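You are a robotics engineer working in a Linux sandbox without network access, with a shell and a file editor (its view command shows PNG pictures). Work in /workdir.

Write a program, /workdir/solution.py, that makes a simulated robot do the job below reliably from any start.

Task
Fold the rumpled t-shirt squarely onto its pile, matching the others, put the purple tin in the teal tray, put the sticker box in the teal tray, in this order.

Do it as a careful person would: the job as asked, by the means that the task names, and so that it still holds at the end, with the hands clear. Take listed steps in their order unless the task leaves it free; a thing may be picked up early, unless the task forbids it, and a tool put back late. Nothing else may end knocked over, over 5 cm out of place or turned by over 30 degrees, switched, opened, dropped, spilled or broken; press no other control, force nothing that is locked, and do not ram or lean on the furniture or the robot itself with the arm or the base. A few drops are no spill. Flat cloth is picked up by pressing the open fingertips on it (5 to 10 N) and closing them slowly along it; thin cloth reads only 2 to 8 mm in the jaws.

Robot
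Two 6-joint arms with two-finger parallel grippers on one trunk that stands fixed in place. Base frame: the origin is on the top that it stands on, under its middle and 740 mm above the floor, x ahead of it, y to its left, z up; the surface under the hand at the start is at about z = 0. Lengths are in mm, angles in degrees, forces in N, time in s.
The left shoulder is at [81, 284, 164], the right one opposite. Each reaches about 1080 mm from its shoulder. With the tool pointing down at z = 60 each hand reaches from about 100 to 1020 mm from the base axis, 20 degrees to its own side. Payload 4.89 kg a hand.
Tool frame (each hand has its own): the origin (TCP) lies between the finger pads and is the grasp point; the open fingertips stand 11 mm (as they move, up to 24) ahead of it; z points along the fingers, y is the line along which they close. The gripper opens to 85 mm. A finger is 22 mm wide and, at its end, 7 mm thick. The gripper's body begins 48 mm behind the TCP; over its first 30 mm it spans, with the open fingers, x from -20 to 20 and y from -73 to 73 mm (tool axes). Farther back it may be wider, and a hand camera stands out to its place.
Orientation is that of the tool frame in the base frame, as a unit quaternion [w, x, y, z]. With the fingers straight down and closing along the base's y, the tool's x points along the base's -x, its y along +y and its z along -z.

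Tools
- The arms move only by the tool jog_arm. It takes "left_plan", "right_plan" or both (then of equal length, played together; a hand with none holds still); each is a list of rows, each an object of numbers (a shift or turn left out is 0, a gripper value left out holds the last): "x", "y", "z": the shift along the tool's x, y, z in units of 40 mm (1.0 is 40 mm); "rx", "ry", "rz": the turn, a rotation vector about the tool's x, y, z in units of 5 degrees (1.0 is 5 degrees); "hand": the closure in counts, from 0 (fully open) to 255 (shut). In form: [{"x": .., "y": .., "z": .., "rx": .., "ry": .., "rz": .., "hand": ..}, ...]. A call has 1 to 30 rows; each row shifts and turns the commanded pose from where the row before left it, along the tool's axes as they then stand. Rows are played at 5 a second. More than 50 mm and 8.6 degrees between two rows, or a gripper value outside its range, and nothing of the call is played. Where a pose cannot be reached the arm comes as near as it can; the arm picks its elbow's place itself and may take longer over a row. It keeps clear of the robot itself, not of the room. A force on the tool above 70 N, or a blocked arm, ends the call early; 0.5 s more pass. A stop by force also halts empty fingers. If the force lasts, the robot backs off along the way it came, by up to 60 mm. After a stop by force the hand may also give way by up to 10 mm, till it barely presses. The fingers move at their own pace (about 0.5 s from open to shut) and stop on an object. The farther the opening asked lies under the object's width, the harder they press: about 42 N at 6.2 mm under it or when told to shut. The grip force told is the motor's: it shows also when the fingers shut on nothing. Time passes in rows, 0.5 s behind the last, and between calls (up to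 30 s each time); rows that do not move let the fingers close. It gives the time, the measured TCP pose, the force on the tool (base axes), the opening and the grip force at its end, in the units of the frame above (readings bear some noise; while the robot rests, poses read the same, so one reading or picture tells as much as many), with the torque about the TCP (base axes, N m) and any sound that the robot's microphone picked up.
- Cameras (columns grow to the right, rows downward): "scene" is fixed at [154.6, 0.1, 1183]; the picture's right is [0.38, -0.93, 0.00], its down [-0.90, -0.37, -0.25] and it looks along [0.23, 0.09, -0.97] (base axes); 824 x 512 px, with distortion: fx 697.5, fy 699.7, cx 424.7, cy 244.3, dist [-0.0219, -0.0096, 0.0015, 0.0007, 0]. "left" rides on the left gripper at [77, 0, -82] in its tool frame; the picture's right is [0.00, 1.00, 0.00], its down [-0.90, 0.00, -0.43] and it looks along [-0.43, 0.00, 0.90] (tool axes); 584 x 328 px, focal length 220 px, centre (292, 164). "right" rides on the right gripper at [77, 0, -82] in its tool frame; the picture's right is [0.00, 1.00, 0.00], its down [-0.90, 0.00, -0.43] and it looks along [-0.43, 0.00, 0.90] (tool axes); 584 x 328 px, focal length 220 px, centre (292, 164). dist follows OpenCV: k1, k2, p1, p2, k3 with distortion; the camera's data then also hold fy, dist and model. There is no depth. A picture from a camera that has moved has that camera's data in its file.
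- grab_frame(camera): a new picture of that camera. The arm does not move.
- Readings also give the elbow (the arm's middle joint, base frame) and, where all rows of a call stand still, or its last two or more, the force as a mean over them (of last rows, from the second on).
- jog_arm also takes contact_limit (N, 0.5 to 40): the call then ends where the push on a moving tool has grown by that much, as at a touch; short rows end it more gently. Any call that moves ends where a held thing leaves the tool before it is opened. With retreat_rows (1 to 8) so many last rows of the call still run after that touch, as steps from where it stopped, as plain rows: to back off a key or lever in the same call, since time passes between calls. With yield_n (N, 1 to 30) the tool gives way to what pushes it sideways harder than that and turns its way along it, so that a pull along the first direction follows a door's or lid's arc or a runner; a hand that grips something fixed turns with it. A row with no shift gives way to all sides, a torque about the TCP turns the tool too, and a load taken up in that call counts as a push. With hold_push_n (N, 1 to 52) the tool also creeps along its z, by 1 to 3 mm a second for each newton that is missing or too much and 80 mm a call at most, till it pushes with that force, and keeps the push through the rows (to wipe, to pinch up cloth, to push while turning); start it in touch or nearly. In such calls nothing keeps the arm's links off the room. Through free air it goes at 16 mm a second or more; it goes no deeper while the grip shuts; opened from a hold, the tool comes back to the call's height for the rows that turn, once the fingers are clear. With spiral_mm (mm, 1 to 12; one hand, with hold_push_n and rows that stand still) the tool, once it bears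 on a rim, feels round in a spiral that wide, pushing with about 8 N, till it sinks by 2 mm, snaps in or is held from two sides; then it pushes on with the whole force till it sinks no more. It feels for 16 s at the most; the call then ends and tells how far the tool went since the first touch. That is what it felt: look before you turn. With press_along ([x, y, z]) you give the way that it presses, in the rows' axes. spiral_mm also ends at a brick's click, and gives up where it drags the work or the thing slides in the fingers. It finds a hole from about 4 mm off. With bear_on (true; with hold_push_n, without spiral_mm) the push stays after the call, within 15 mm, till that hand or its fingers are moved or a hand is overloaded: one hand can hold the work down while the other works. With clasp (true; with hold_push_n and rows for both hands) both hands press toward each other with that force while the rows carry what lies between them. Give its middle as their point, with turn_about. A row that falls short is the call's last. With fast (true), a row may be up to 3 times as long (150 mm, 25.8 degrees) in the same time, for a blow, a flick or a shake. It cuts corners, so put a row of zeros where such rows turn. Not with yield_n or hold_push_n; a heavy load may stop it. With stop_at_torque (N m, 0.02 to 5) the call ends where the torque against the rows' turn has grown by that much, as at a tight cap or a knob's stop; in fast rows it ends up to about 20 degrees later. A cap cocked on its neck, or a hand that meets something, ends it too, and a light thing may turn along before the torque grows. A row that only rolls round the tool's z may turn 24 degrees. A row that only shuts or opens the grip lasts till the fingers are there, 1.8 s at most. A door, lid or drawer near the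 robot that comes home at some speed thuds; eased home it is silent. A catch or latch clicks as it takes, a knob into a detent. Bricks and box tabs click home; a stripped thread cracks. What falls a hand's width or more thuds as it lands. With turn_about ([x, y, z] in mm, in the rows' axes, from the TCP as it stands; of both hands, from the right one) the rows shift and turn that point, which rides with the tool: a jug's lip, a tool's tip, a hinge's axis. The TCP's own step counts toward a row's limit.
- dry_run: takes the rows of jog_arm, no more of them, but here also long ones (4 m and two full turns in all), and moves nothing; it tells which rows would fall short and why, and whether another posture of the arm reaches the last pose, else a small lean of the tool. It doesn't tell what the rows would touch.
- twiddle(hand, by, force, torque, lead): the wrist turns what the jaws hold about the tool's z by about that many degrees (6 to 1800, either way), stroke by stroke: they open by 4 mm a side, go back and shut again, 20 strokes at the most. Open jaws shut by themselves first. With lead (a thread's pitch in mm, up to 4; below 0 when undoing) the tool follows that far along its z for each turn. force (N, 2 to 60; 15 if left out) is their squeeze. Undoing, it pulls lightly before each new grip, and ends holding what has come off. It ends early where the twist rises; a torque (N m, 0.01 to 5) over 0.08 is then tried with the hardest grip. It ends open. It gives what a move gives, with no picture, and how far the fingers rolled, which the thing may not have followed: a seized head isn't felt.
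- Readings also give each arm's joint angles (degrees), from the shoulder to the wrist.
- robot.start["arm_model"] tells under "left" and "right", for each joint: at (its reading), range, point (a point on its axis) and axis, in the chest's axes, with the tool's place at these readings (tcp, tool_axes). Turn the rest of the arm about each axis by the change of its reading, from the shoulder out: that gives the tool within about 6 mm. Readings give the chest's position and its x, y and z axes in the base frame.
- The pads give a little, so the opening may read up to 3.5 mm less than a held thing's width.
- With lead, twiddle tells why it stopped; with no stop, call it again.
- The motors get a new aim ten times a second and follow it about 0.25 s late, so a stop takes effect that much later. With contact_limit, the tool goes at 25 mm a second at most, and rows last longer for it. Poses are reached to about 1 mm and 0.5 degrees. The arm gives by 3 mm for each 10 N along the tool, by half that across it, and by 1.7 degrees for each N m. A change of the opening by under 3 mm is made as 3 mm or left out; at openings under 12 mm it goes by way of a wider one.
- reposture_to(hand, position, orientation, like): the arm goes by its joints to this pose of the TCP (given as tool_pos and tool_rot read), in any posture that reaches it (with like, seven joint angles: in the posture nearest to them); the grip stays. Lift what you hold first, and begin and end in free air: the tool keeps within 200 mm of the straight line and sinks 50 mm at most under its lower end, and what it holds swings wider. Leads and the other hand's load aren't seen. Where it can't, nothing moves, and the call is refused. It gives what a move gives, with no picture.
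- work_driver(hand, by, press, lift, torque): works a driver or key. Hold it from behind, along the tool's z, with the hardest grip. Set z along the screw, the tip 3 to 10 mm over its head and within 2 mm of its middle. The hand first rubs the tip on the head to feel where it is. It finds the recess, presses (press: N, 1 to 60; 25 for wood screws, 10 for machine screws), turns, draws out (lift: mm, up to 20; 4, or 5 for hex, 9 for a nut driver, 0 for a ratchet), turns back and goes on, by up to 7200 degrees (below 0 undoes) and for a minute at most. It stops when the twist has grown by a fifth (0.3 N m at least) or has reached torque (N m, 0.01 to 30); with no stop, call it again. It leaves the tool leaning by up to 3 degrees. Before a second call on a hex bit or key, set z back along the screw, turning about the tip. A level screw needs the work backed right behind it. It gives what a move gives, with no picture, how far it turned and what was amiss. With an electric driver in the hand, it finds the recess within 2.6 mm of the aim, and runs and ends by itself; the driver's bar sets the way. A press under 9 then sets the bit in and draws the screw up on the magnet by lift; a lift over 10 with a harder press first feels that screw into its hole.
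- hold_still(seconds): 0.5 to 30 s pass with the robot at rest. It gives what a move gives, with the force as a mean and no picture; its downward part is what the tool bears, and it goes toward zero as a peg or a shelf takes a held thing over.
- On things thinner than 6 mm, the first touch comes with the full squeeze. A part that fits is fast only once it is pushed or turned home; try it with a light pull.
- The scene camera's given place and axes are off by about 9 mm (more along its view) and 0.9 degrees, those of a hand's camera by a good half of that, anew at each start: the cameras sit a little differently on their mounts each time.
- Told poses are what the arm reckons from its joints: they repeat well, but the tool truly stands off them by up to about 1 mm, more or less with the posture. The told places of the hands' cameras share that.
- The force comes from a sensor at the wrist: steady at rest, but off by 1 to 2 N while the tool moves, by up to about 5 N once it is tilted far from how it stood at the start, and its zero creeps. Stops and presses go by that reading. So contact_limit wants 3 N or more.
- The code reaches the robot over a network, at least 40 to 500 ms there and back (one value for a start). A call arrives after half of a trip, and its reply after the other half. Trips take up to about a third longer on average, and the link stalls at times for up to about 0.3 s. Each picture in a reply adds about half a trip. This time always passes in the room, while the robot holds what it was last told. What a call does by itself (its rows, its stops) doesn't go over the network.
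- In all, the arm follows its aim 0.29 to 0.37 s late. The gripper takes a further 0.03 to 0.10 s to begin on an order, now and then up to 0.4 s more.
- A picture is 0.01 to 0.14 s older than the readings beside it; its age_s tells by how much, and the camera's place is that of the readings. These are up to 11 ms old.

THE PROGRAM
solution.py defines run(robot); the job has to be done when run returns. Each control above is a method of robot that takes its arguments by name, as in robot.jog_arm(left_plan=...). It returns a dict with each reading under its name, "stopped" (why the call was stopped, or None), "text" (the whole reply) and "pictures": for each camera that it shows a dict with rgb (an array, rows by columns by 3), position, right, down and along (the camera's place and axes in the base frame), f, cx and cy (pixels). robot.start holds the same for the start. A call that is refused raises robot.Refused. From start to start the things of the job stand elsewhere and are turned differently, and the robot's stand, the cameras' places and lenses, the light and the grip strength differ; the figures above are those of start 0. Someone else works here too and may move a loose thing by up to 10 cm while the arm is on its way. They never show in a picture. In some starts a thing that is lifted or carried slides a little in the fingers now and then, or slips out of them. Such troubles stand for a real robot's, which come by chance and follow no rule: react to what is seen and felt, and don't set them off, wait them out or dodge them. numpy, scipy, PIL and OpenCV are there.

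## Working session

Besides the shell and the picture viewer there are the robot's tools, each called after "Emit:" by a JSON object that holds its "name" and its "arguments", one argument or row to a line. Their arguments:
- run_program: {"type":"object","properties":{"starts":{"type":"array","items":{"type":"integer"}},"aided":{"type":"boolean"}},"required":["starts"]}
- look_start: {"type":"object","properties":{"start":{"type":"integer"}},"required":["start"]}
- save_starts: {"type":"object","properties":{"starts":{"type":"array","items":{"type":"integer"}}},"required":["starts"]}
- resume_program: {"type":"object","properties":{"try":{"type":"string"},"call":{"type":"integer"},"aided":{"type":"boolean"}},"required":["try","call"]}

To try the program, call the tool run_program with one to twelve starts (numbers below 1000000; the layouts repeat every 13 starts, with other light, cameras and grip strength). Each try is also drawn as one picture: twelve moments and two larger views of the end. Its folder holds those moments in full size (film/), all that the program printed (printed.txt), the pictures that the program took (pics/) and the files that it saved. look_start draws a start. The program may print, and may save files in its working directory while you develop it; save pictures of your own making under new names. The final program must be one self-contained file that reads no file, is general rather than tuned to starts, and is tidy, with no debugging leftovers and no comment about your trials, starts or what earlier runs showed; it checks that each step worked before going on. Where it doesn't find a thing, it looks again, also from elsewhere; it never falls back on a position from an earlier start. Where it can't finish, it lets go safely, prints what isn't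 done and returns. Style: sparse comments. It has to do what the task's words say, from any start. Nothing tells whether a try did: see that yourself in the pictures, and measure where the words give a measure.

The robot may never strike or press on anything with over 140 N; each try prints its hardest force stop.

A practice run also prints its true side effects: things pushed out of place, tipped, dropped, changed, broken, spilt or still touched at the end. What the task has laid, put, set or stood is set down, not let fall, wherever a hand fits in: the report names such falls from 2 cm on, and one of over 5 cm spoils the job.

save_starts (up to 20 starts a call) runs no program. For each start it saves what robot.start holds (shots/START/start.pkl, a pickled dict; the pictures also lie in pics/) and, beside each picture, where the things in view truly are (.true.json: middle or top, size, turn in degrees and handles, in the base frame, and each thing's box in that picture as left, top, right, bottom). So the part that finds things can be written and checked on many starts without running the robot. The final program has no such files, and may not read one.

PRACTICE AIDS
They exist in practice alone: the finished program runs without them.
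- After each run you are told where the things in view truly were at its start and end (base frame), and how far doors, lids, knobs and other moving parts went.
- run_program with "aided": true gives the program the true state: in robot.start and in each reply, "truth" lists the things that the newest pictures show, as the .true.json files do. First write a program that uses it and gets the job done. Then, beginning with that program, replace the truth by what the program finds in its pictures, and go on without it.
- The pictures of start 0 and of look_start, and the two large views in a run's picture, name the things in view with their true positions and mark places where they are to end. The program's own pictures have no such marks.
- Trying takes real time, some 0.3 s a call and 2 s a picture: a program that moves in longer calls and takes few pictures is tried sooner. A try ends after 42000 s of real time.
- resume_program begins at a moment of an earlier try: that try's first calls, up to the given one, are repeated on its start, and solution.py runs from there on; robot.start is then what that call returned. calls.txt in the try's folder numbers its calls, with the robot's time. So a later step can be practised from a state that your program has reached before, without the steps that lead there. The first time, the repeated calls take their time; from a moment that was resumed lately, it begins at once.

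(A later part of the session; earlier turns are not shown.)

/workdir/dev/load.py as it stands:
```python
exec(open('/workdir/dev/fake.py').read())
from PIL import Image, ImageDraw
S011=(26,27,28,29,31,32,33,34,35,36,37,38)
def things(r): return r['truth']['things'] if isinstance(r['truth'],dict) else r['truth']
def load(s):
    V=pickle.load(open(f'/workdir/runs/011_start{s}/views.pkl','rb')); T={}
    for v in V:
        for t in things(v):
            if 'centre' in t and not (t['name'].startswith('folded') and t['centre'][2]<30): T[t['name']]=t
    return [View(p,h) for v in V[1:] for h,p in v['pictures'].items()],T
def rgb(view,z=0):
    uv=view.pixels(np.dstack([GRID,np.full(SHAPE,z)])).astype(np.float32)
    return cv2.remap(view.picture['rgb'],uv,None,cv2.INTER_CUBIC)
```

```bash
cd /workdir; cat dev/t21.py dev/lg.sh dev/ks.py dev/kz.py; ls runs/022_start*/k*_stacked.pkl; for s in 117 124; do head -3 runs/022_start$s/log.txt | cut -c1-100;  tail -2 runs/022_start$s/log.txt | cut -c1-100; done; ls -la --time-style=full-iso runs/022_start124/ | head
```

```text
exec(open('/workdir/dev/ks.py').read().split("if __name__")[0])
import os
T=[]
for f in sys.argv[1:]:
    V=views_of(f)
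    for v in V:
        im=Image.fromarray(v.picture['rgb']); sc=pickle.load(open(os.path.dirname(f)+'/scene.pkl','rb'))
        u=v.pixels(np.array([*sc['pile']['centre'],60.]))
        T.append(im.crop((int(u[0]-100),int(u[1]-100),int(u[0]+100),int(u[1]+100))).resize((440,440),Image.LANCZOS))
W=Image.new('RGB',(440*4,440*((len(T)+3)//4)))
for i,t in enumerate(T): W.paste(t,(i%4*440,i//4*440))
W.save('/workdir/pics/v.png')
grep -v "^           \[" runs/$1/log.txt | sed 's/ w=[0-9]*//; s/; the commanded pose is now the measured one//' | cut -c1-${2:-230}
exec(open('/workdir/dev/load.py').read())
def views_of(f): return [View(*v) for v in pickle.load(open(f,'rb'))]
def blend(V,z=0):
    num=0; den=0
    for v in V:
        w=v.top(z).seen*np.exp(-np.linalg.norm(GRID-v.frame()[0][:2],axis=2)/25)
        num=num+rgb(v,z)*w[...,None]; den=den+w
    return (num/np.maximum(den,1e-30)[...,None]).astype(np.uint8)
def tile(f,sc,size):
    V=views_of(f)
    if 'stacked' in f or 'pile' in f:
        im=Image.fromarray(blend(V,65)); c=sc['pile']['centre']; half=100
        P=Rect(**sc['pile']); ImageDraw.Draw(im).polygon([tuple(((CORNER-P.at(a*P.length/2,b*P.width/2))/CELL)[::-1]) for a,b in ((1,1),(1,-1),(-1,-1),(-1,1))],outline='cyan')
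    else: im=Image.fromarray(blend(V)); c=vec(430,sc['middle']); half=165
    r,k=((CORNER-c)/CELL).astype(int)
    return im.crop((k-half,r-half,k+half,r+half)).resize((size,size),Image.LANCZOS)
if __name__=='__main__':
    run=sys.argv[1]; starts=sys.argv[2].split(','); size=int(sys.argv[3]) if len(sys.argv)>3 else 200
    sl=slice(*[int(x) if x else None for x in sys.argv[4].split(':')]) if len(sys.argv)>4 else slice(None)
    per=1800//size; rows=[]
    for s in starts:
        d=f'/workdir/runs/{run}_start{s}'
        sc=pickle.load(open(d+'/scene.pkl','rb'))
        fs=[f for f in sorted(glob.glob(d+'/k*.pkl')) if f.endswith(('shirt.pkl','stacked.pkl'))][sl]
        T=[]
        for f in fs:
            t=tile(f,sc,size); ImageDraw.Draw(t).text((3,3),f'{s} {f.split("/")[-1][1:3]}'); T.append(t)
        rows+=[T[i:i+per] for i in range(0,len(T),per)]
    if len(sys.argv)>5:
        T=sum(rows,[]); rows=[T[i:i+per] for i in range(0,len(T),per)]
    W=Image.new('RGB',(size*max(map(len,rows)),size*len(rows)))
    for i,row in enumerate(rows):
        for j,t in enumerate(row): W.paste(t,(j*size,i*size))
    W.save('/workdir/pics/v.png')
exec(open('/workdir/dev/ks.py').read().split("if __name__")[0])
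# kz.py RUN size cols s:k,k,k s:k ...
run,size,cols=sys.argv[1],int(sys.argv[2]),int(sys.argv[3]); T=[]
for item in sys.argv[4:]:
    s,ks=item.split(':'); d=f'/workdir/runs/{run}_start{s}' if '_' not in s else f'/workdir/runs/{s.replace("_","_start")}'
    sc=pickle.load(open(d+'/scene.pkl','rb'))
    for k in ks.split(','):
        f=glob.glob(f'{d}/k{int(k):02d}_*.pkl')[0]
        if 'shirt' in f:
            r,c=((CORNER-vec(440,sc['middle']))/CELL).astype(int); im=blend(views_of(f))[r-125:r+125,c-125:c+125].astype(float)
            t=Image.fromarray(np.clip(im*125/np.median(im[...,0])*1.35,0,255).astype(np.uint8)).resize((size,size),Image.LANCZOS)
        else: t=tile(f,sc,size)
        ImageDraw.Draw(t).text((3,3),f'{s} {k}'); T.append(t)
W=Image.new('RGB',(size*cols,size*((len(T)+cols-1)//cols)))
for i,t in enumerate(T): W.paste(t,(i%cols*size,i//cols*size))
W.save('/workdir/pics/v.png')
runs/022_start117/k14_stacked.pkl
runs/022_start117/k28_stacked.pkl
runs/022_start118/k22_stacked.pkl
runs/022_start119/k16_stacked.pkl
runs/022_start120/k17_stacked.pkl
runs/022_start121/k16_stacked.pkl
runs/022_start122/k15_stacked.pkl
runs/022_start124/k19_stacked.pkl
runs/022_start124/k34_stacked.pkl
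runs/022_start125/k16_stacked.pkl
runs/022_start127/k27_stacked.pkl
runs/022_start128/k22_stacked.pkl
    #2 t=4.0 w=93970 n=13  | l [520, 250, 431] e=[0, 0, 1] F=[0.3, -0.5, -0.3] g=85.2/0.0 | r [520, 
           [[439, 55, 1], [511, 64, 1], [567, -39, 1], [463, 136, 1]] [602, 37, 5] 0.2 111.0
    #6 t=9.5 w=93977 n=13  | l [500, 239, 430] e=[0, -1, 0] F=[0.7, 0.0, -0.1] g=85.2/0.2 | r [500, 
    #472 t=935.6 w=2731 n=2  | r [523, -301, 300] e=[0, 0, 0] F=[-0.3, -0.4, 0.4] g=85.2/0.0  
           [[215, -374, 59], [196, -249, 55], [218, -291, 57], [259, -331, 65]] [146, -295, 55] 0.31
    #2 t=3.6 w=93946 n=13  | l [520, 250, 430] e=[0, 0, 0] F=[0.0, -0.1, 0.6] g=85.2/0.0 | r [520, -
           [[591, -154, 1], [519, -163, 1], [463, -61, 1], [567, -236, 1]] [428, -137, 5] 0.2 111.0
    #6 t=7.9 w=93950 n=13  | l [500, 240, 430] e=[0, 0, 0] F=[0.4, 0.5, 0.4] g=85.2/0.0 | r [500, -2
    #637 t=1101.7 w=3938 n=2  | r [516, -555, 301] e=[0, 0, 1] F=[0.8, -0.4, 0.1] g=85.2/0.1  
           [[200, -657, 50], [229, -499, 59], [215, -480, 62], [210, -568, 55]] [135, -565, 48] 0.34
total 51324
drwxr-xr-x  4 agent agent    4096 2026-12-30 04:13:10.687133201 +0000 .
drwxr-xr-x 98 agent agent    4096 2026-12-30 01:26:02.467583557 +0000 ..
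-rw-r--r--  1 agent agent   12916 1970-01-01 00:00:00.000000000 +0000 calls.txt
drwxr-xr-x  2 agent agent    4096 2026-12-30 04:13:10.615133204 +0000 film
-rw-r--r--  1 agent agent 1762840 1970-01-01 00:00:00.000000000 +0000 film.png
-rw-r--r--  1 agent agent 1150290 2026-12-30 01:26:46.778297644 +0000 k01_pile.pkl
-rw-r--r--  1 agent agent 1150371 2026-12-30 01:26:54.202581142 +0000 k02_shirt.pkl
-rw-r--r--  1 agent agent 1150371 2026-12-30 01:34:19.231561248 +0000 k03_shirt.pkl
-rw-r--r--  1 agent agent 1150371 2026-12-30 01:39:13.457248555 +0000 k04_shirt.pkl
```

```bash
cd /workdir; python3 dev/kz.py 022 450 4 117:14,28 118:22 119:16 120:17 121:16 122:15 124:19,34 125:16 127:27 128:22
```

```text
(no output)
```

View /workdir/pics/v.png

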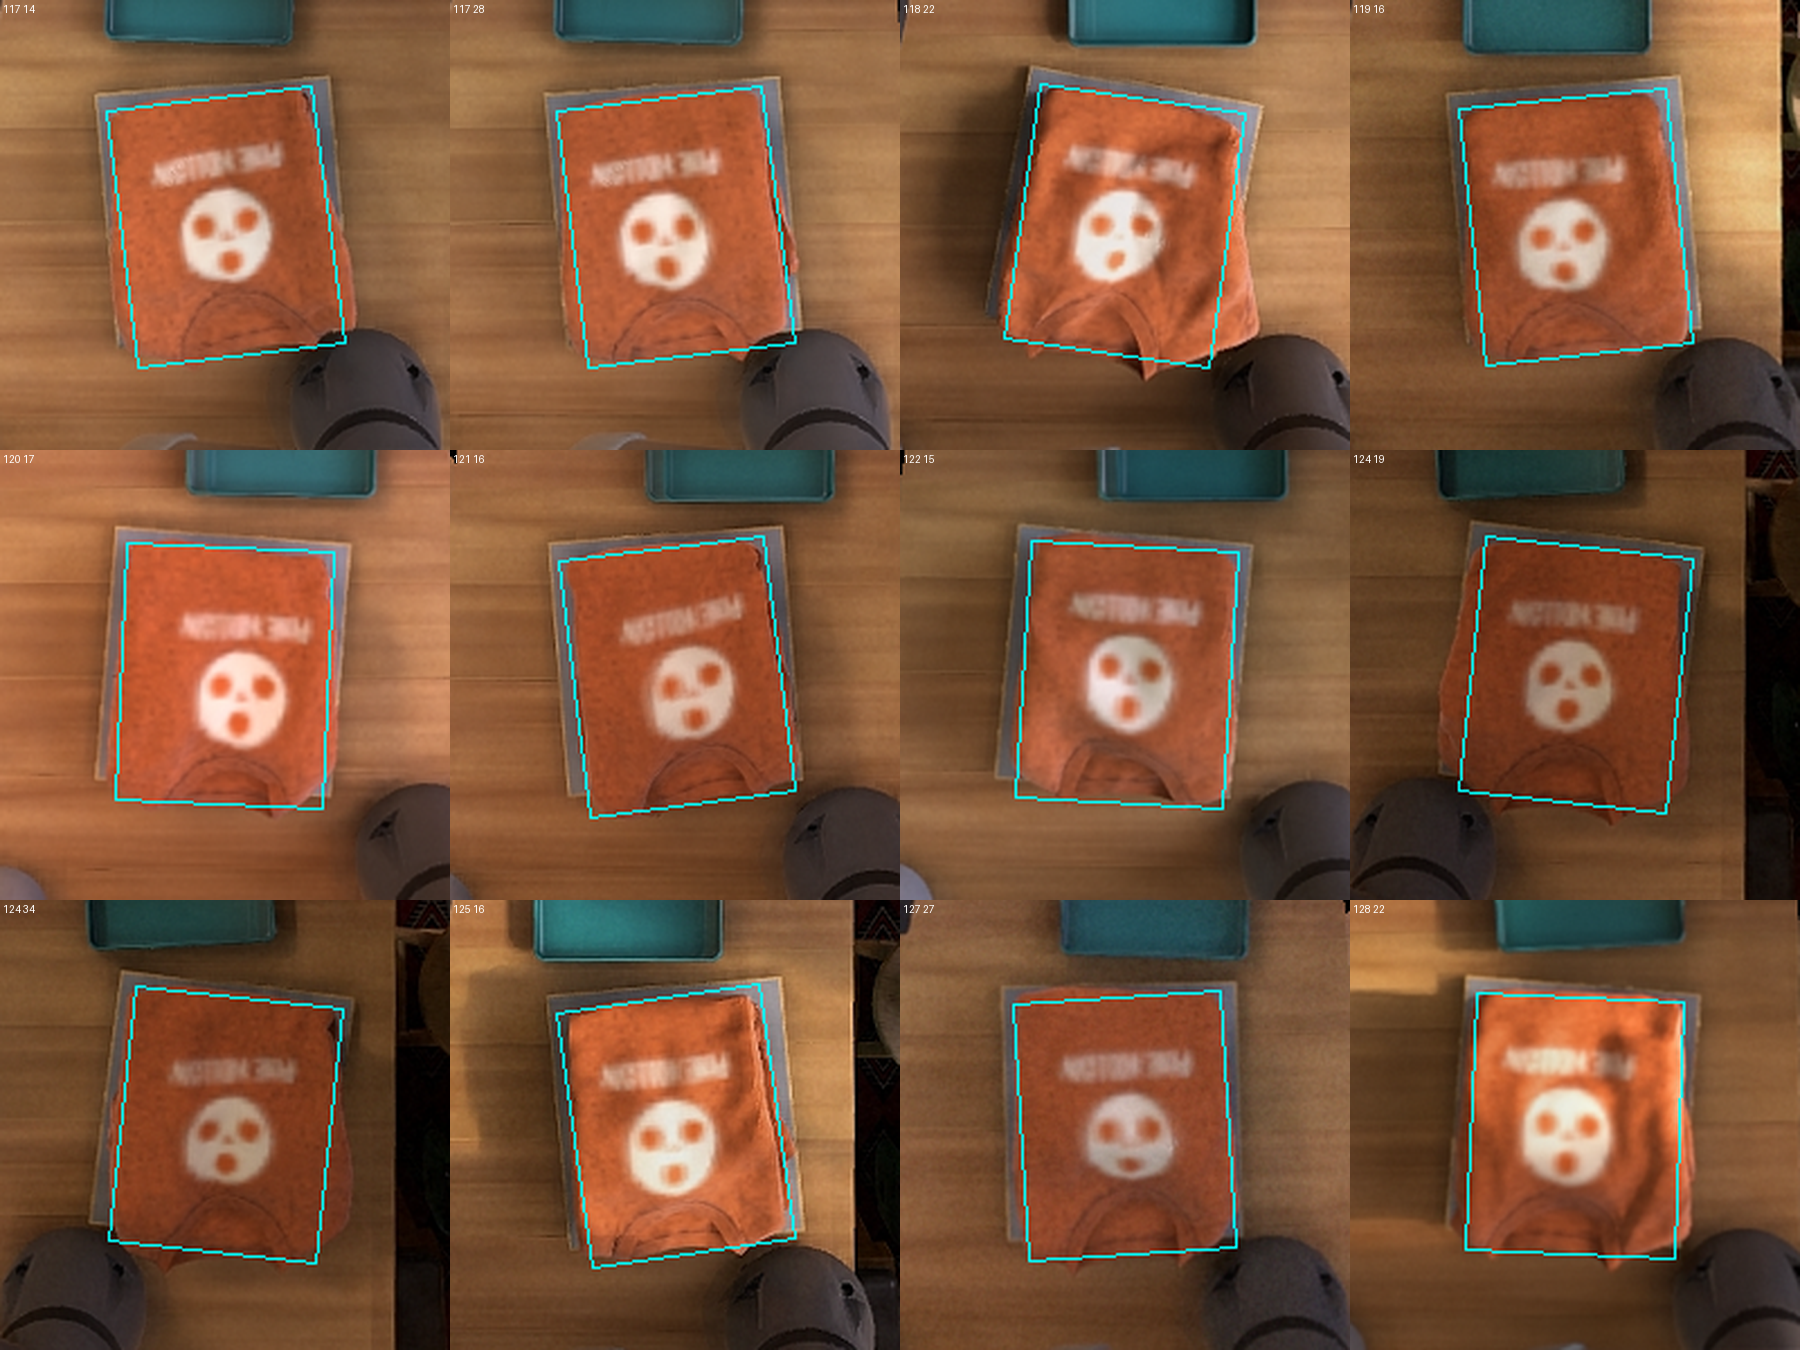

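```bash
cd /workdir; grep -h "KEEP.*stacked" runs/022_start*/log.txt | cut -c1-420; for s in 117 118 119 120 121 122 124 125 127 128; do echo == $s; grep -h "RECT\|EXCESS\|SCENE" runs/022_start$s/log.txt | cut -c1-230; done
```

```text
KEEP 14 stacked call 190 t 384.2 {'name': 'orange t-shirt', 'centre': [272.0, -290.0, 65.0], 'corners': [[145.0, -203.0, 52.0], [179.0, -403.0, 74.0], [379.0, -365.0, 65.0], [361.0, -189.0, 67.0]], 'top_z': 88.0, 'own_corners': [[195.0, -372.0, 57.0], [195.0, -256.0, 55.0], [196.0, -317.0, 59.0], [229.0, -292.0, 65.0]], 'lies_open': 0.32, 'neck': [150.0, -314.0, 55.0]}
KEEP 28 stacked call 397 t 839.5 {'name': 'orange t-shirt', 'centre': [275.0, -288.0, 67.0], 'corners': [[142.0, -205.0, 52.0], [173.0, -390.0, 58.0], [380.0, -363.0, 74.0], [362.0, -187.0, 74.0]], 'top_z': 89.0, 'own_corners': [[215.0, -374.0, 59.0], [196.0, -249.0, 55.0], [218.0, -291.0, 57.0], [259.0, -331.0, 65.0]], 'lies_open': 0.31, 'neck': [146.0, -295.0, 55.0]}
KEEP 22 stacked call 331 t 644.6 {'name': 'orange t-shirt', 'centre': [272.0, -270.0, 66.0], 'corners': [[166.0, -386.0, 52.0], [360.0, -362.0, 70.0], [388.0, -196.0, 68.0], [180.0, -153.0, 53.0]], 'top_z': 93.0, 'own_corners': [[195.0, -369.0, 19.0], [218.0, -211.0, 57.0], [255.0, -208.0, 70.0], [182.0, -284.0, 55.0]], 'lies_open': 0.33, 'neck': [147.0, -235.0, 52.0]}
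KEEP 16 stacked call 235 t 401.8 {'name': 'orange t-shirt', 'centre': [282.0, -278.0, 67.0], 'corners': [[155.0, -188.0, 47.0], [171.0, -373.0, 65.0], [388.0, -346.0, 70.0], [374.0, -179.0, 67.0]], 'top_z': 89.0, 'own_corners': [[218.0, -335.0, 57.0], [213.0, -236.0, 62.0], [222.0, -319.0, 77.0], [225.0, -335.0, 61.0]], 'lies_open': 0.3, 'neck': [153.0, -278.0, 53.0]}
KEEP 17 stacked call 274 t 507.8 {'name': 'orange t-shirt', 'centre': [276.0, -219.0, 68.0], 'corners': [[158.0, -297.0, 59.0], [375.0, -309.0, 69.0], [388.0, -141.0, 71.0], [167.0, -120.0, 58.0]], 'top_z': 92.0, 'own_corners': [[209.0, -274.0, 55.0], [237.0, -159.0, 57.0], [225.0, -140.0, 62.0], [220.0, -197.0, 63.0]], 'lies_open': 0.31, 'neck': [147.0, -211.0, 52.0]}
KEEP 16 stacked call 257 t 417.1 {'name': 'orange t-shirt', 'centre': [282.0, -248.0, 69.0], 'corners': [[147.0, -180.0, 57.0], [176.0, -346.0, 60.0], [389.0, -314.0, 68.0], [368.0, -149.0, 67.0]], 'top_z': 93.0, 'own_corners': [[204.0, -314.0, 57.0], [223.0, -219.0, 58.0], [236.0, -179.0, 55.0], [236.0, -264.0, 60.0]], 'lies_open': 0.3, 'neck': [157.0, -271.0, 56.0]}
KEEP 15 stacked call 193 t 324.2 {'name': 'orange t-shirt', 'centre': [278.0, -241.0, 69.0], 'corners': [[159.0, -324.0, 68.0], [372.0, -328.0, 71.0], [385.0, -160.0, 72.0], [177.0, -144.0, 61.0]], 'top_z': 92.0, 'own_corners': [[195.0, -278.0, 55.0], [262.0, -197.0, 79.0], [204.0, -262.0, 79.0], [222.0, -215.0, 62.0]], 'lies_open': 0.29, 'neck': [154.0, -240.0, 55.0]}
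KEEP 19 stacked call 276 t 518.4 {'name': 'orange t-shirt', 'centre': [269.0, -559.0, 66.0], 'corners': [[161.0, -664.0, 56.0], [361.0, -658.0, 74.0], [373.0, -475.0, 56.0], [174.0, -447.0, 45.0]], 'top_z': 92.0, 'own_corners': [[189.0, -630.0, 56.0], [207.0, -510.0, 59.0], [200.0, -545.0, 60.0], [222.0, -555.0, 55.0]], 'lies_open': 0.34, 'neck': [137.0, -549.0, 50.0]}
KEEP 34 stacked call 505 t 958.2 {'name': 'orange t-shirt', 'centre': [271.0, -567.0, 67.0], 'corners': [[148.0, -477.0, 59.0], [160.0, -671.0, 50.0], [364.0, -663.0, 61.0], [379.0, -479.0, 66.0]], 'top_z': 90.0, 'own_corners': [[200.0, -657.0, 50.0], [229.0, -499.0, 59.0], [215.0, -480.0, 62.0], [210.0, -568.0, 55.0]], 'lies_open': 0.34, 'neck': [135.0, -565.0, 48.0]}
KEEP 16 stacked call 259 t 481.6 {'name': 'orange t-shirt', 'centre': [291.0, -304.0, 69.0], 'corners': [[163.0, -222.0, 58.0], [188.0, -405.0, 58.0], [396.0, -374.0, 71.0], [380.0, -214.0, 71.0]], 'top_z': 91.0, 'own_corners': [[234.0, -376.0, 60.0], [233.0, -280.0, 58.0], [247.0, -256.0, 67.0], [256.0, -356.0, 62.0]], 'lies_open': 0.29, 'neck': [167.0, -310.0, 55.0]}
KEEP 27 stacked call 399 t 713.2 {'name': 'orange t-shirt', 'centre': [288.0, -276.0, 70.0], 'corners': [[156.0, -191.0, 65.0], [165.0, -355.0, 65.0], [388.0, -357.0, 64.0], [387.0, -184.0, 69.0]], 'top_z': 97.0, 'own_corners': [[228.0, -340.0, 63.0], [249.0, -251.0, 60.0], [262.0, -288.0, 81.0], [247.0, -295.0, 59.0]], 'lies_open': 0.32, 'neck': [149.0, -279.0, 56.0]}
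KEEP 22 stacked call 338 t 689.8 {'name': 'orange t-shirt', 'centre': [274.0, -257.0, 68.0], 'corners': [[162.0, -353.0, 64.0], [373.0, -349.0, 67.0], [383.0, -177.0, 69.0], [168.0, -150.0, 63.0]], 'top_z': 92.0, 'own_corners': [[204.0, -319.0, 58.0], [211.0, -202.0, 56.0], [227.0, -280.0, 78.0], [213.0, -256.0, 65.0]], 'lies_open': 0.32, 'neck': [148.0, -235.0, 55.0]}
== 117
SCENE [ 264.0461731  -290.36929321] 7.125016689300537 228.73548889160156 184.3310546875 46.0 lane -168.0 402.0 38.0 {'purple tin': array([ 603.07805596, -249.76730486]), 'sticker box': array([ 598.57319588, -356.74020619]), 'teal 
EXCESS 1 4.4 sleeve 231 out 225 lean 45
EXCESS 1 2.1 sleeve 231 out 225 lean 45
RECT [429, -16] 5.1 446 332 0.747 [[-201.0, 157.0, -80.0], [-139.0, 162.0, -84.0], [-76.0, 165.0, -85.0], [-14.0, 165.0, -87.0], [48.0, 166.0, -138.0], [111.0, 164.0, -166.0], [173.0, 161.0, -74.0]]
EXCESS -1 -0.4 sleeve 239 out 225 lean 30
RECT [420, 58] 5.1 452 184 0.908 [[-204.0, 79.0, -88.0], [-141.0, 83.0, -92.0], [-77.0, 88.0, -92.0], [-14.0, 89.0, -91.0], [49.0, 91.0, -88.0], [113.0, 92.0, -87.0], [176.0, 90.0, -84.0]]
RECT [522, 69] 6.4 233 184 0.906 [[-95.0, 86.0, -89.0], [-68.0, 91.0, -90.0], [-41.0, 92.0, -91.0], [-14.0, 91.0, -92.0], [13.0, 90.0, -91.0], [40.0, 90.0, -91.0], [67.0, 90.0, -89.0]]
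EXCESS 1 0.6 sleeve 211 out 205 lean 45
RECT [431, -24] 2.9 445 307 0.771 [[-201.0, 147.0, -83.0], [-138.0, 150.0, -84.0], [-76.0, 152.0, -86.0], [-14.0, 151.0, -89.0], [48.0, 153.0, -136.0], [110.0, 154.0, -138.0], [173.0, 151.0, -85.0]]
EXCESS -1 6.5 sleeve 191 out 185 lean 30
EXCESS -1 -2.1 sleeve 191 out 185 lean 30
RECT [426, 46] 2.9 447 200 0.85 [[-202.0, 75.0, -95.0], [-139.0, 78.0, -100.0], [-77.0, 81.0, -99.0], [-14.0, 84.0, -94.0], [49.0, 91.0, -89.0], [111.0, 96.0, -85.0], [174.0, 100.0, -74.0]]
RECT [528, 55] 6.6 236 183 0.911 [[-96.0, 88.0, -91.0], [-69.0, 90.0, -90.0], [-41.0, 90.0, -90.0], [-14.0, 91.0, -91.0], [13.0, 91.0, -92.0], [41.0, 91.0, -91.0], [68.0, 89.0, -88.0]]
== 118
SCENE [ 267.55999756 -268.07995605] -8.13010406494142 229.1227264404297 183.8678741455078 48.0 lane -136.0 362.0 36.0 {'purple tin': array([ 587.290625, -264.359375]), 'sticker box': array([ 576.87821229, -358.60335196]), 'teal tr
EXCESS 1 4.0 sleeve 182 out 185 lean 45
EXCESS 1 -0.9 sleeve 182 out 185 lean 45
RECT [439, -30] 0.6 450 316 0.756 [[-203.0, 155.0, -85.0], [-140.0, 157.0, -88.0], [-77.0, 156.0, -88.0], [-14.0, 153.0, -91.0], [49.0, 155.0, -131.0], [112.0, 150.0, -158.0], [175.0, 147.0, -73.0]]
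EXCESS -1 15.1 sleeve 224 out 225 lean 30
EXCESS -1 -9.1 sleeve 224 out 225 lean 30
RECT [439, 48] 0.6 447 207 0.841 [[-202.0, 71.0, -99.0], [-139.0, 76.0, -104.0], [-77.0, 82.0, -98.0], [-14.0, 87.0, -95.0], [49.0, 95.0, -90.0], [111.0, 98.0, -90.0], [174.0, 101.0, -85.0]]
RECT [537, 51] 4.3 237 195 0.903 [[-97.0, 91.0, -92.0], [-69.0, 97.0, -93.0], [-42.0, 95.0, -92.0], [-14.0, 96.0, -96.0], [14.0, 97.0, -97.0], [41.0, 96.0, -97.0], [69.0, 96.0, -95.0]]
== 119
SCENE [ 274.77572632 -279.49197388] 6.072457313537598 227.57815551757812 185.0521697998047 46.0 lane -148.0 392.0 58.0 {'purple tin': array([ 595.3    , -183.29375]), 'sticker box': array([ 587.21664888, -300.78548559]), 'teal tra
EXCESS 1 5.3 sleeve 247 out 225 lean 45
EXCESS 1 2.9 sleeve 247 out 225 lean 45
RECT [426, -16] -1.4 449 325 0.746 [[-202.0, 154.0, -80.0], [-140.0, 160.0, -81.0], [-77.0, 159.0, -83.0], [-14.0, 159.0, -84.0], [49.0, 162.0, -130.0], [112.0, 162.0, -161.0], [174.0, 159.0, -85.0]]
EXCESS -1 1.6 sleeve 233 out 185 lean 15
RECT [428, 55] -1.4 449 182 0.926 [[-202.0, 82.0, -87.0], [-140.0, 85.0, -87.0], [-77.0, 87.0, -86.0], [-14.0, 88.0, -88.0], [49.0, 91.0, -89.0], [112.0, 91.0, -91.0], [174.0, 90.0, -88.0]]
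RECT [529, 53] -0.9 235 183 0.927 [[-96.0, 87.0, -87.0], [-68.0, 89.0, -91.0], [-41.0, 92.0, -90.0], [-14.0, 90.0, -90.0], [13.0, 91.0, -92.0], [40.0, 91.0, -91.0], [68.0, 92.0, -89.0]]
== 120
SCENE [ 269.28555298 -222.28875732] -2.4366531372070224 228.64593505859375 185.0258331298828 46.0 lane -102.0 346.0 70.0 {'purple tin': array([ 604.40520984, -259.4934877 ]), 'sticker box': array([ 592.16269841, -364.88690476]), '
EXCESS 1 0.6 sleeve 165 out 165 lean 45
RECT [432, 4] 2.7 449 324 0.741 [[-202.0, 155.0, -86.0], [-140.0, 158.0, -87.0], [-77.0, 160.0, -85.0], [-14.0, 160.0, -88.0], [49.0, 162.0, -135.0], [112.0, 159.0, -162.0], [174.0, 160.0, -82.0]]
EXCESS -1 1.9 sleeve 231 out 225 lean 15
RECT [429, 76] 2.7 444 193 0.883 [[-200.0, 78.0, -92.0], [-138.0, 83.0, -95.0], [-76.0, 85.0, -95.0], [-14.0, 86.0, -95.0], [48.0, 91.0, -93.0], [110.0, 94.0, -93.0], [172.0, 95.0, -81.0]]
RECT [530, 80] 4.6 237 194 0.877 [[-97.0, 92.0, -90.0], [-69.0, 95.0, -93.0], [-42.0, 94.0, -90.0], [-14.0, 94.0, -96.0], [14.0, 95.0, -96.0], [41.0, 97.0, -95.0], [69.0, 96.0, -88.0]]
== 121
SCENE [ 270.75177002 -247.80592346] 6.981057643890381 229.52513122558594 184.19027709960938 46.0 lane -134.0 398.0 38.0 {'purple tin': array([ 610.89597781, -238.68793343]), 'sticker box': array([ 576.42527583, -358.88665998]), 't
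EXCESS 1 1.9 sleeve 159 out 165 lean 45
RECT [435, 8] 2.8 449 290 0.82 [[-203.0, 135.0, -101.0], [-140.0, 139.0, -104.0], [-77.0, 140.0, -105.0], [-14.0, 142.0, -108.0], [49.0, 144.0, -139.0], [112.0, 145.0, -145.0], [175.0, 144.0, -91.0]]
EXCESS -1 -3.3 sleeve 198 out 205 lean 15
RECT [431, 62] 2.8 453 180 0.887 [[-204.0, 75.0, -88.0], [-141.0, 78.0, -89.0], [-77.0, 79.0, -88.0], [-14.0, 82.0, -89.0], [49.0, 87.0, -84.0], [113.0, 88.0, -85.0], [176.0, 89.0, -82.0]]
RECT [534, 70] 4.4 235 177 0.898 [[-96.0, 83.0, -86.0], [-68.0, 85.0, -87.0], [-41.0, 86.0, -86.0], [-14.0, 86.0, -87.0], [13.0, 86.0, -89.0], [40.0, 88.0, -88.0], [68.0, 89.0, -87.0]]
== 122
SCENE [ 263.72070312 -241.7482605 ] -3.3664550781250115 227.8448944091797 184.03826904296875 48.0 lane -116.0 336.0 56.0 {'purple tin': array([ 615.63609467, -248.13609467]), 'sticker box': array([ 590.99075026, -347.53340185]), '
EXCESS 1 5.1 sleeve 217 out 205 lean 45
EXCESS 1 3.3 sleeve 217 out 205 lean 45
RECT [434, -12] 2.7 454 341 0.729 [[-205.0, 155.0, -82.0], [-141.0, 158.0, -85.0], [-78.0, 161.0, -84.0], [-14.0, 166.0, -85.0], [50.0, 169.0, -136.0], [113.0, 170.0, -170.0], [177.0, 169.0, -75.0]]
EXCESS -1 4.9 sleeve 243 out 225 lean 15
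EXCESS -1 -1.9 sleeve 243 out 225 lean 15
RECT [430, 73] 2.7 451 192 0.867 [[-203.0, 62.0, -96.0], [-140.0, 69.0, -93.0], [-77.0, 73.0, -94.0], [-14.0, 83.0, -93.0], [49.0, 89.0, -92.0], [112.0, 95.0, -93.0], [175.0, 95.0, -87.0]]
RECT [534, 78] 5.8 231 190 0.905 [[-93.0, 92.0, -89.0], [-67.0, 94.0, -90.0], [-40.0, 94.0, -91.0], [-14.0, 94.0, -93.0], [12.0, 94.0, -95.0], [39.0, 95.0, -95.0], [65.0, 91.0, -90.0]]
== 124
SCENE [ 261.4744873  -564.53991699] -6.072463989257826 227.70510864257812 184.6290283203125 46.0 lane -412.0 154.0 -111.0 {'purple tin': array([ 610.46078431, -447.5130719 ]), 'sticker box': array([ 577.55830753, -562.61919505]), 
EXCESS 1 3.7 sleeve 226 out 225 lean 15
EXCESS 1 0.3 sleeve 226 out 225 lean 15
RECT [423, -178] -3.1 450 310 0.775 [[-203.0, 149.0, -89.0], [-140.0, 150.0, -87.0], [-77.0, 153.0, -89.0], [-14.0, 152.0, -96.0], [49.0, 154.0, -140.0], [112.0, 152.0, -155.0], [175.0, 150.0, -76.0]]
EXCESS -1 13.4 sleeve 219 out 225 lean 45
EXCESS -1 -7.7 sleeve 219 out 225 lean 45
RECT [428, -102] -3.1 449 204 0.844 [[-203.0, 67.0, -100.0], [-140.0, 72.0, -101.0], [-77.0, 78.0, -101.0], [-14.0, 87.0, -96.0], [49.0, 94.0, -91.0], [112.0, 99.0, -89.0], [175.0, 101.0, -84.0]]
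RECT [528, -106] 1.1 235 192 0.912 [[-96.0, 93.0, -89.0], [-68.0, 94.0, -90.0], [-41.0, 96.0, -90.0], [-14.0, 95.0, -93.0], [13.0, 95.0, -95.0], [40.0, 94.0, -96.0], [68.0, 96.0, -94.0]]
EXCESS 1 -0.2 sleeve 183 out 185 lean 15
RECT [450, -153] 5.1 453 278 0.835 [[-204.0, 137.0, -103.0], [-141.0, 137.0, -104.0], [-77.0, 137.0, -103.0], [-14.0, 138.0, -103.0], [49.0, 138.0, -118.0], [113.0, 138.0, -137.0], [176.0, 136.0, -105.0]]
EXCESS -1 10.3 sleeve 188 out 185 lean 45
EXCESS -1 -3.7 sleeve 188 out 185 lean 45
RECT [445, -95] 5.1 448 196 0.858 [[-202.0, 74.0, -95.0], [-139.0, 75.0, -98.0], [-77.0, 77.0, -95.0], [-14.0, 83.0, -94.0], [49.0, 89.0, -91.0], [111.0, 96.0, -88.0], [174.0, 97.0, -84.0]]
RECT [544, -83] 8.1 242 187 0.909 [[-99.0, 90.0, -92.0], [-71.0, 92.0, -90.0], [-42.0, 92.0, -90.0], [-14.0, 92.0, -93.0], [14.0, 93.0, -93.0], [43.0, 93.0, -93.0], [71.0, 92.0, -92.0]]
== 125
SCENE [ 280.67999268 -306.76000977] 8.130102157592773 228.274169921875 183.0193328857422 48.0 lane -162.0 410.0 44.0 {'purple tin': array([ 582.63636364, -222.40909091]), 'sticker box': array([ 579.09670987, -310.81555334]), 'teal
EXCESS 1 2.5 sleeve 183 out 185 lean 45
RECT [445, -4] 0.8 447 281 0.839 [[-201.0, 135.0, -101.0], [-139.0, 137.0, -102.0], [-76.0, 138.0, -104.0], [-14.0, 139.0, -105.0], [48.0, 140.0, -138.0], [111.0, 137.0, -129.0], [173.0, 138.0, -108.0]]
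EXCESS -1 -1.2 sleeve 182 out 185 lean 30
RECT [442, 47] 0.8 448 175 0.913 [[-202.0, 75.0, -81.0], [-139.0, 80.0, -84.0], [-77.0, 81.0, -85.0], [-14.0, 82.0, -86.0], [49.0, 84.0, -82.0], [111.0, 85.0, -86.0], [174.0, 86.0, -82.0]]
RECT [544, 49] 1.5 232 176 0.908 [[-94.0, 84.0, -86.0], [-67.0, 88.0, -86.0], [-41.0, 85.0, -85.0], [-14.0, 87.0, -88.0], [13.0, 86.0, -86.0], [39.0, 85.0, -87.0], [66.0, 86.0, -86.0]]
== 127
SCENE [ 271.7159729  -278.45526123] 3.5763344764709473 228.4331817626953 184.26934814453125 46.0 lane -168.0 316.0 12.0 {'purple tin': array([ 591.56304985, -233.17888563]), 'sticker box': array([ 603.3452381, -348.9047619]), 'tea
EXCESS 1 8.6 sleeve 235 out 225 lean 45
EXCESS 1 -1.4 sleeve 235 out 225 lean 45
RECT [432, -58] 4.3 452 335 0.729 [[-204.0, 161.0, -73.0], [-141.0, 163.0, -77.0], [-77.0, 165.0, -78.0], [-14.0, 163.0, -81.0], [49.0, 166.0, -138.0], [113.0, 167.0, -167.0], [176.0, 161.0, -68.0]]
EXCESS 1 5.7 sleeve 195 out 185 lean 45
EXCESS 1 2.8 sleeve 195 out 185 lean 45
RECT [426, -55] 3.1 451 333 0.72 [[-203.0, 127.0, -79.0], [-140.0, 162.0, -82.0], [-77.0, 163.0, -81.0], [-14.0, 164.0, -82.0], [49.0, 166.0, -137.0], [112.0, 164.0, -166.0], [175.0, 159.0, -75.0]]
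EXCESS -1 5.2 sleeve 240 out 205 lean 30
EXCESS -1 -0.9 sleeve 240 out 205 lean 30
RECT [423, 24] 3.1 446 194 0.86 [[-201.0, 51.0, -96.0], [-139.0, 80.0, -96.0], [-76.0, 83.0, -95.0], [-14.0, 86.0, -93.0], [48.0, 93.0, -93.0], [111.0, 96.0, -93.0], [173.0, 94.0, -81.0]]
RECT [525, 31] 6.8 241 191 0.878 [[-98.0, 92.0, -88.0], [-70.0, 94.0, -90.0], [-42.0, 95.0, -90.0], [-14.0, 95.0, -94.0], [14.0, 95.0, -96.0], [42.0, 95.0, -93.0], [70.0, 91.0, -88.0]]
== 128
SCENE [ 265.42462158 -256.80935669] -2.385940551757805 228.88645935058594 184.50830078125 46.0 lane -136.0 398.0 44.0 {'purple tin': array([ 581.9321608 , -201.20854271]), 'sticker box': array([ 610.4107308 , -316.04440333]), 'tea
EXCESS 1 6.3 sleeve 241 out 225 lean 45
EXCESS 1 0.3 sleeve 241 out 225 lean 45
RECT [430, -17] 0.8 428 311 0.746 [[-192.0, 143.0, -87.0], [-133.0, 152.0, -84.0], [-73.0, 133.0, -85.0], [-14.0, 154.0, -86.0], [45.0, 156.0, -133.0], [105.0, 153.0, -151.0], [164.0, 150.0, -78.0]]
EXCESS -1 4.8 sleeve 220 out 225 lean 30
EXCESS -1 -3.1 sleeve 220 out 225 lean 30
RECT [425, 52] 0.8 431 179 0.888 [[-193.0, 70.0, -88.0], [-134.0, 79.0, -85.0], [-74.0, 86.0, -84.0], [-14.0, 84.0, -85.0], [46.0, 87.0, -81.0], [106.0, 88.0, -82.0], [165.0, 87.0, -87.0]]
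RECT [516, 50] 2.2 239 188 0.895 [[-98.0, 93.0, -87.0], [-70.0, 94.0, -92.0], [-42.0, 93.0, -86.0], [-14.0, 92.0, -89.0], [14.0, 91.0, -92.0], [42.0, 90.0, -92.0], [70.0, 89.0, -94.0]]
```

```bash
cd /workdir; for s in 118 127; do echo == $s; sh dev/lg.sh 022_start$s 220 | grep -B9 -A8 -m1 "TROUBLE no cloth"; done
```

```text
== 118
    #102 t=199.4 n=25  | l [449, 180, 438] e=[-1, -1, -2] F=[-0.3, -0.5, -0.5] g=85.0/0.0 | r [451, -110, 436] e=[1, -1, -4] F=[0.5, 0.4, -1.2] g=84.6/0.0  
KEEP 6 shirt call 104 t 199.4 {'name': 'orange t-shirt', 'centre': [457.0, 38.0, 5.0], 'corners': [[229.0, 199.0, 4.0], [234.0, -128.0, 5.0], [602.0, -141.0, 10.0], [594.0, 219.0, 10.0]], 'top_z': 32.0, 'own_corners': [[
STAGE 4 hemmed area 139200.0 hem [[236, -127], [228, 198]] up False L 435
spread [232, 36] 1.2 L 435 W 326 neck -2 full 1.0 sleeves 182 creased 0.008 slack 0.0
    #107 t=205.9 n=14  | l [238, 194, 101] e=[0, 0, -2] F=[0.1, -0.7, 0.1] g=26.1/0.0 | r [566, 213, 100] e=[0, 0, -3] F=[1.1, 0.1, 0.1] g=25.7/0.1  
    #108 t=207.3 n=2  | l [238, 195, 51] e=[-1, 1, -2] F=[-0.3, -1.1, -0.2] g=26.1/0.1 | r [566, 212, 50] e=[0, -1, -3] F=[1.1, 0.3, -0.4] g=25.7/0.1  
    #109 t=209.1 n=2 {'contact_limit': 12} | l [238, 194, 30] e=[-1, 0, -3] F=[0.0, -0.5, 0.1] g=26.1/0.1 | r [566, 213, 30] e=[0, 0, -3] F=[0.8, 0.3, 1.0] g=26.1/0.4  
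    #110 t=212.3 n=6 {'hold_push_n': 7} | l [238, 194, 26] e=[-1, 0, -7] F=[0.7, 0.1, 7.2] g=1.2/28.0 | r [566, 213, 28] e=[1, 0, -5] F=[0.9, -0.3, 6.4] g=3.5/27.8  
    #111 t=215.1 n=8  | l [242, 33, 29] e=[0, 1, -2] F=[-0.8, 1.9, -0.4] g=0.4/27.3 | r [569, 44, 28] e=[-1, 0, -3] F=[-1.4, 1.9, 1.2] g=3.1/27.8  
TROUBLE no cloth in the fingers
cannot too near the other arm at [242.  32. 170.]
cannot too near the other arm at [242.  32. 170.]
    #114 t=217.9 n=6  | l [242, 32, 151] e=[0, 1, -19] F=[0.4, -0.4, -0.1] g=0.0/22.5 STOP stopped in row 6 (left hand): the held thing left the tool 
    #115 t=220.1 n=1  | r [569, 43, 28] e=[1, -1, 1] F=[-1.3, 1.3, 4.0] g=41.0/0.2  
    #117 t=222.0 n=3  | r [568, 43, 150] e=[0, -1, 0] F=[-1.5, 1.7, 0.6] g=39.8/0.2  
    #119 t=226.5 n=15  | l [450, 180, 440] e=[0, -1, 0] F=[0.4, -0.4, -0.8] g=85.0/0.1 | r [450, -110, 440] e=[0, -1, 0] F=[0.2, 0.4, -0.6] g=85.0/0.1  
KEEP 7 shirt call 121 t 226.5 {'name': 'orange t-shirt', 'centre': [457.0, 16.0, 6.0], 'corners': [[229.0, 112.0, 12.0], [232.0, -118.0, 6.0], [600.0, -136.0, 12.0], [650.0, 117.0, 4.0]], 'top_z': 30.0, 'own_corners': [[
STAGE 0 heap area 103712.0 hem None up None L None
== 127
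cannot too near things at the fingers, left at [ 573. -188.   43.]
cannot too near things at the fingers, left at [ 573. -188.   43.]
cannot too near things at the fingers, left at [ 573. -188.   43.]
cannot too near the other arm at [216.  19.  62.]
    #130 t=208.7 n=14  | l [571, -172, 101] e=[0, 1, -2] F=[-0.5, 0.0, 0.5] g=25.6/0.1 | r [227, -139, 100] e=[0, 0, -3] F=[-0.2, 1.2, 1.0] g=26.0/0.1  
    #131 t=209.8 n=2  | l [571, -172, 50] e=[0, 1, -2] F=[-0.3, 0.8, 0.3] g=25.6/0.0 | r [227, -139, 50] e=[0, 0, -3] F=[-0.1, -0.5, 0.7] g=26.0/0.1  
    #132 t=211.3 n=2 {'contact_limit': 12} | l [571, -172, 30] e=[-1, 1, -3] F=[0.1, 0.1, 0.7] g=25.6/0.0 | r [228, -139, 30] e=[0, -1, -3] F=[-0.7, -0.2, -0.5] g=26.0/0.1  
    #133 t=218.4 n=6 {'hold_push_n': 7} | r [228, -139, 26] e=[1, 0, -7] F=[-1.0, 2.1, 9.7] g=2.0/32.3 | l [571, -172, 26] e=[0, 1, -7] F=[1.1, 0.8, 5.8] g=1.6/1.7  
    #134 t=221.0 n=9  | l [553, 59, 31] e=[-1, 0, -4] F=[-0.5, -0.8, 0.1] g=0.0/25.8 | r [217, -9, 32] e=[-1, 0, -3] F=[0.0, -0.1, 2.5] g=2.0/31.6  
TROUBLE no cloth in the fingers
    #137 t=222.7 n=4  | l [553, 59, 167] e=[-1, 0, -3] F=[0.0, 0.1, -0.5] g=0.0/26.2  
    #138 t=225.4 n=10  | l [399, 285, 466] e=[-1, 0, -4] F=[0.0, -0.1, -0.7] g=30.0/0.1  
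    #139 t=230.1 n=20  | r [400, 12, 38] e=[0, 0, -2] F=[0.6, 0.4, 3.3] g=2.0/31.6  
    #140 t=231.2 n=1  | r [400, 12, 37] e=[0, 0, -3] F=[0.6, 0.5, 4.1] g=40.8/0.1  
    #141 t=232.3 n=2  | r [399, 28, 118] e=[0, 0, -3] F=[-0.7, 0.6, 2.0] g=40.0/0.1  
    #143 t=233.2 n=1  | r [399, 28, 146] e=[0, 0, -4] F=[0.5, 0.1, 2.1] g=40.0/0.1  
    #145 t=236.9 n=14  | l [449, 157, 436] e=[-1, 0, -4] F=[-0.7, 1.1, 0.2] g=85.2/0.1 | r [450, -132, 437] e=[0, 2, -3] F=[-0.4, 0.6, -0.7] g=84.8/0.1  
KEEP 10 shirt call 147 t 236.9 {'name': 'orange t-shirt', 'centre': [417.0, 0.0, 16.0], 'corners': [[341.0, 98.0, 24.0], [389.0, -156.0, 10.0], [527.0, -46.0, 9.0], [475.0, 89.0, 16.0]], 'top_z': 57.0, 'own_corners': [[3
```

```bash
cd /workdir; for s in 123 126; do echo == $s; sh dev/lg.sh 022_start$s 250 | grep -B5 -A3 "TROUBLE"; done
```

```text
== 123
    #65 t=115.1 n=14  | l [196, -143, 103] e=[-1, -1, 0] F=[-0.2, -0.2, 0.4] g=25.7/0.0 | r [632, -165, 100] e=[0, 0, -3] F=[-0.4, 0.5, 0.5] g=26.0/0.0  
    #66 t=116.4 n=2  | l [196, -142, 52] e=[-1, 0, 0] F=[-0.3, 0.1, 0.5] g=25.7/0.0 | r [632, -165, 50] e=[0, 0, -3] F=[-0.3, 0.4, 0.1] g=26.0/0.1  
    #67 t=118.1 n=2 {'contact_limit': 12} | l [196, -143, 33] e=[-1, 0, 0] F=[-0.3, -0.1, 0.8] g=25.7/0.1 | r [632, -165, 30] e=[0, 0, -3] F=[-0.1, 0.5, 0.0] g=26.0/0.0  
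    #68 t=125.9 n=6 {'hold_push_n': 7} | l [196, -143, 28] e=[0, -1, -5] F=[0.5, 1.4, 7.1] g=5.3/4.3 | r [632, -165, 27] e=[0, 0, -6] F=[0.3, -0.4, 6.2] g=5.3/4.8  
    #69 t=127.9 n=30  | l [205, -142, 211] e=[-401, 44, -189] F=[0.1, -0.6, -0.5] g=2.7/30.5 | r [622, -164, 237] e=[390, 194, -163] F=[-0.6, 0.4, -1.0] g=3.2/31.0  ['left hand out of reach, approached as far as the arm can: row 5 (row 5: the arm wou
TROUBLE a hand fell short
cannot too near the other arm at [ 205. -142.  282.]
    #71 t=130.1 n=4  | l [206, -142, 32] e=[1, -1, 0] F=[-0.5, -0.2, 1.0] g=2.7/30.7 | r [623, -163, 58] e=[1, 1, 0] F=[0.3, 0.3, 0.0] g=3.2/30.7  
    #72 t=131.4 n=1  | l [206, -142, 32] e=[1, 0, 0] F=[-0.3, -0.5, 0.6] g=40.0/0.1 | r [623, -163, 58] e=[1, 1, 0] F=[-0.1, 0.4, 0.3] g=40.0/0.2  
--
    #204 t=398.6 n=2  | l [239, 16, 50] e=[0, 2, -3] F=[-0.7, -0.4, -0.3] g=26.4/0.1 | r [570, 36, 48] e=[-1, 1, -5] F=[0.3, 1.0, 0.2] g=26.4/0.1  
    #205 t=400.3 n=2 {'contact_limit': 12} | l [239, 16, 30] e=[0, 2, -3] F=[-0.2, -0.7, -0.4] g=26.4/0.0 | r [570, 36, 29] e=[-1, 1, -4] F=[0.3, 0.8, 0.3] g=26.4/0.1  
    #206 t=407.5 n=6 {'hold_push_n': 7} | l [239, 15, 26] e=[0, 0, -7] F=[0.3, -1.4, 6.6] g=3.2/3.6 | r [571, 35, 26] e=[-1, 0, -6] F=[0.5, -0.3, 6.6] g=4.8/4.5  
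    #207 t=410.1 n=8  | l [238, -116, 33] e=[0, 1, -4] F=[-0.6, -0.5, -0.5] g=3.2/3.2 | r [570, -125, 34] e=[0, 0, -4] F=[-0.1, -0.4, 1.2] g=4.4/3.5  
    #208 t=411.4 n=1  | l [238, -116, 33] e=[0, 1, -4] F=[-0.4, -0.6, -0.5] g=21.9/0.1  
TROUBLE too near the other arm at [ 238. -125.  121.]
cannot too near the other arm at [ 238. -117.  170.]
cannot too near the other arm at [ 238. -117.  170.]
    #211 t=413.8 n=3  | l [239, -116, 166] e=[0, 1, -4] F=[-0.1, -0.5, -1.4] g=21.9/0.1  
== 126
cannot too near the other arm at [514. 261. 103.]
cannot too near the other arm at [514. 261. 103.]
cannot no way to reach it
    #185 t=386.3 n=16  | l [248, 306, 101] e=[-1, 0, -2] F=[0.1, -0.1, 0.0] g=25.6/0.0 | r [512, 261, 99] e=[-2, 0, -4] F=[0.0, -0.8, -0.4] g=26.0/0.0  
    #186 t=387.4 n=2  | l [248, 306, 93] e=[-1, 0, 41] F=[0.5, -0.3, -0.1] g=25.6/0.0 | r [512, 261, 72] e=[-2, 0, 19] F=[-0.3, -0.8, 0.0] g=26.0/0.1  ["left hand out of reach, approached as far as the arm can: row 1 (row 1: the arm would meet the ro
TROUBLE a hand fell short
    #188 t=388.9 n=2  | l [248, 305, 150] e=[0, 0, 0] F=[0.5, -0.3, -0.3] g=25.6/0.1 | r [512, 261, 150] e=[0, 0, 0] F=[-0.1, -0.4, -0.5] g=26.0/0.1  
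    #190 t=393.1 n=15  | l [450, 265, 440] e=[0, 0, 0] F=[-0.1, 0.7, -0.4] g=84.8/0.1 | r [449, -24, 441] e=[-1, 1, 1] F=[0.1, -0.1, -0.9] g=85.2/0.1  
KEEP 11 shirt call 192 t 393.1 {'name': 'orange t-shirt', 'centre': [375.0, 111.0, 11.0], 'corners': [[241.0, -57.0, 20.0], [442.0, -53.0, 3.0], [535.0, 276.0, 13.0], [232.0, 323.0, 23.0]], 'top_z': 46.0, 'own_corners': [[466.0, 296.0, 2.0], [305.0, 
--
cannot too near the other arm at [512. 270. 150.]
cannot too near the other arm at [512. 270. 150.]
cannot no way to reach it
    #195 t=401.9 n=16  | l [251, 311, 103] e=[-1, 0, 0] F=[0.8, 0.4, 0.3] g=27.9/0.0 | r [512, 269, 103] e=[0, 0, 0] F=[-0.2, -0.1, 0.1] g=28.3/0.1  
    #196 t=403.0 n=2  | l [251, 310, 84] e=[-1, 0, 32] F=[0.2, -0.1, 0.5] g=27.9/0.1 | r [512, 269, 75] e=[0, 0, 22] F=[-0.1, -0.2, 0.0] g=28.3/0.1  ["left hand out of reach, approached as far as the arm can: row 1 (row 1: the arm would meet the robo
TROUBLE a hand fell short
    #198 t=404.5 n=2  | l [251, 310, 150] e=[0, 0, 0] F=[0.5, -0.2, 0.3] g=27.9/0.2 | r [512, 269, 150] e=[0, 0, 0] F=[-0.2, 0.0, -0.2] g=28.3/0.1  
    #200 t=408.6 n=15  | l [452, 263, 439] e=[2, -2, -1] F=[-0.4, 0.3, 0.0] g=85.2/0.0 | r [450, -26, 440] e=[0, -1, 0] F=[0.2, -0.1, -0.5] g=85.2/0.0  
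KEEP 12 shirt call 202 t 408.6 {'name': 'orange t-shirt', 'centre': [375.0, 111.0, 11.0], 'corners': [[241.0, -57.0, 20.0], [442.0, -53.0, 3.0], [535.0, 276.0, 13.0], [232.0, 323.0, 23.0]], 'top_z': 46.0, 'own_corners': [[466.0, 296.0, 2.0], [305.0, 
```

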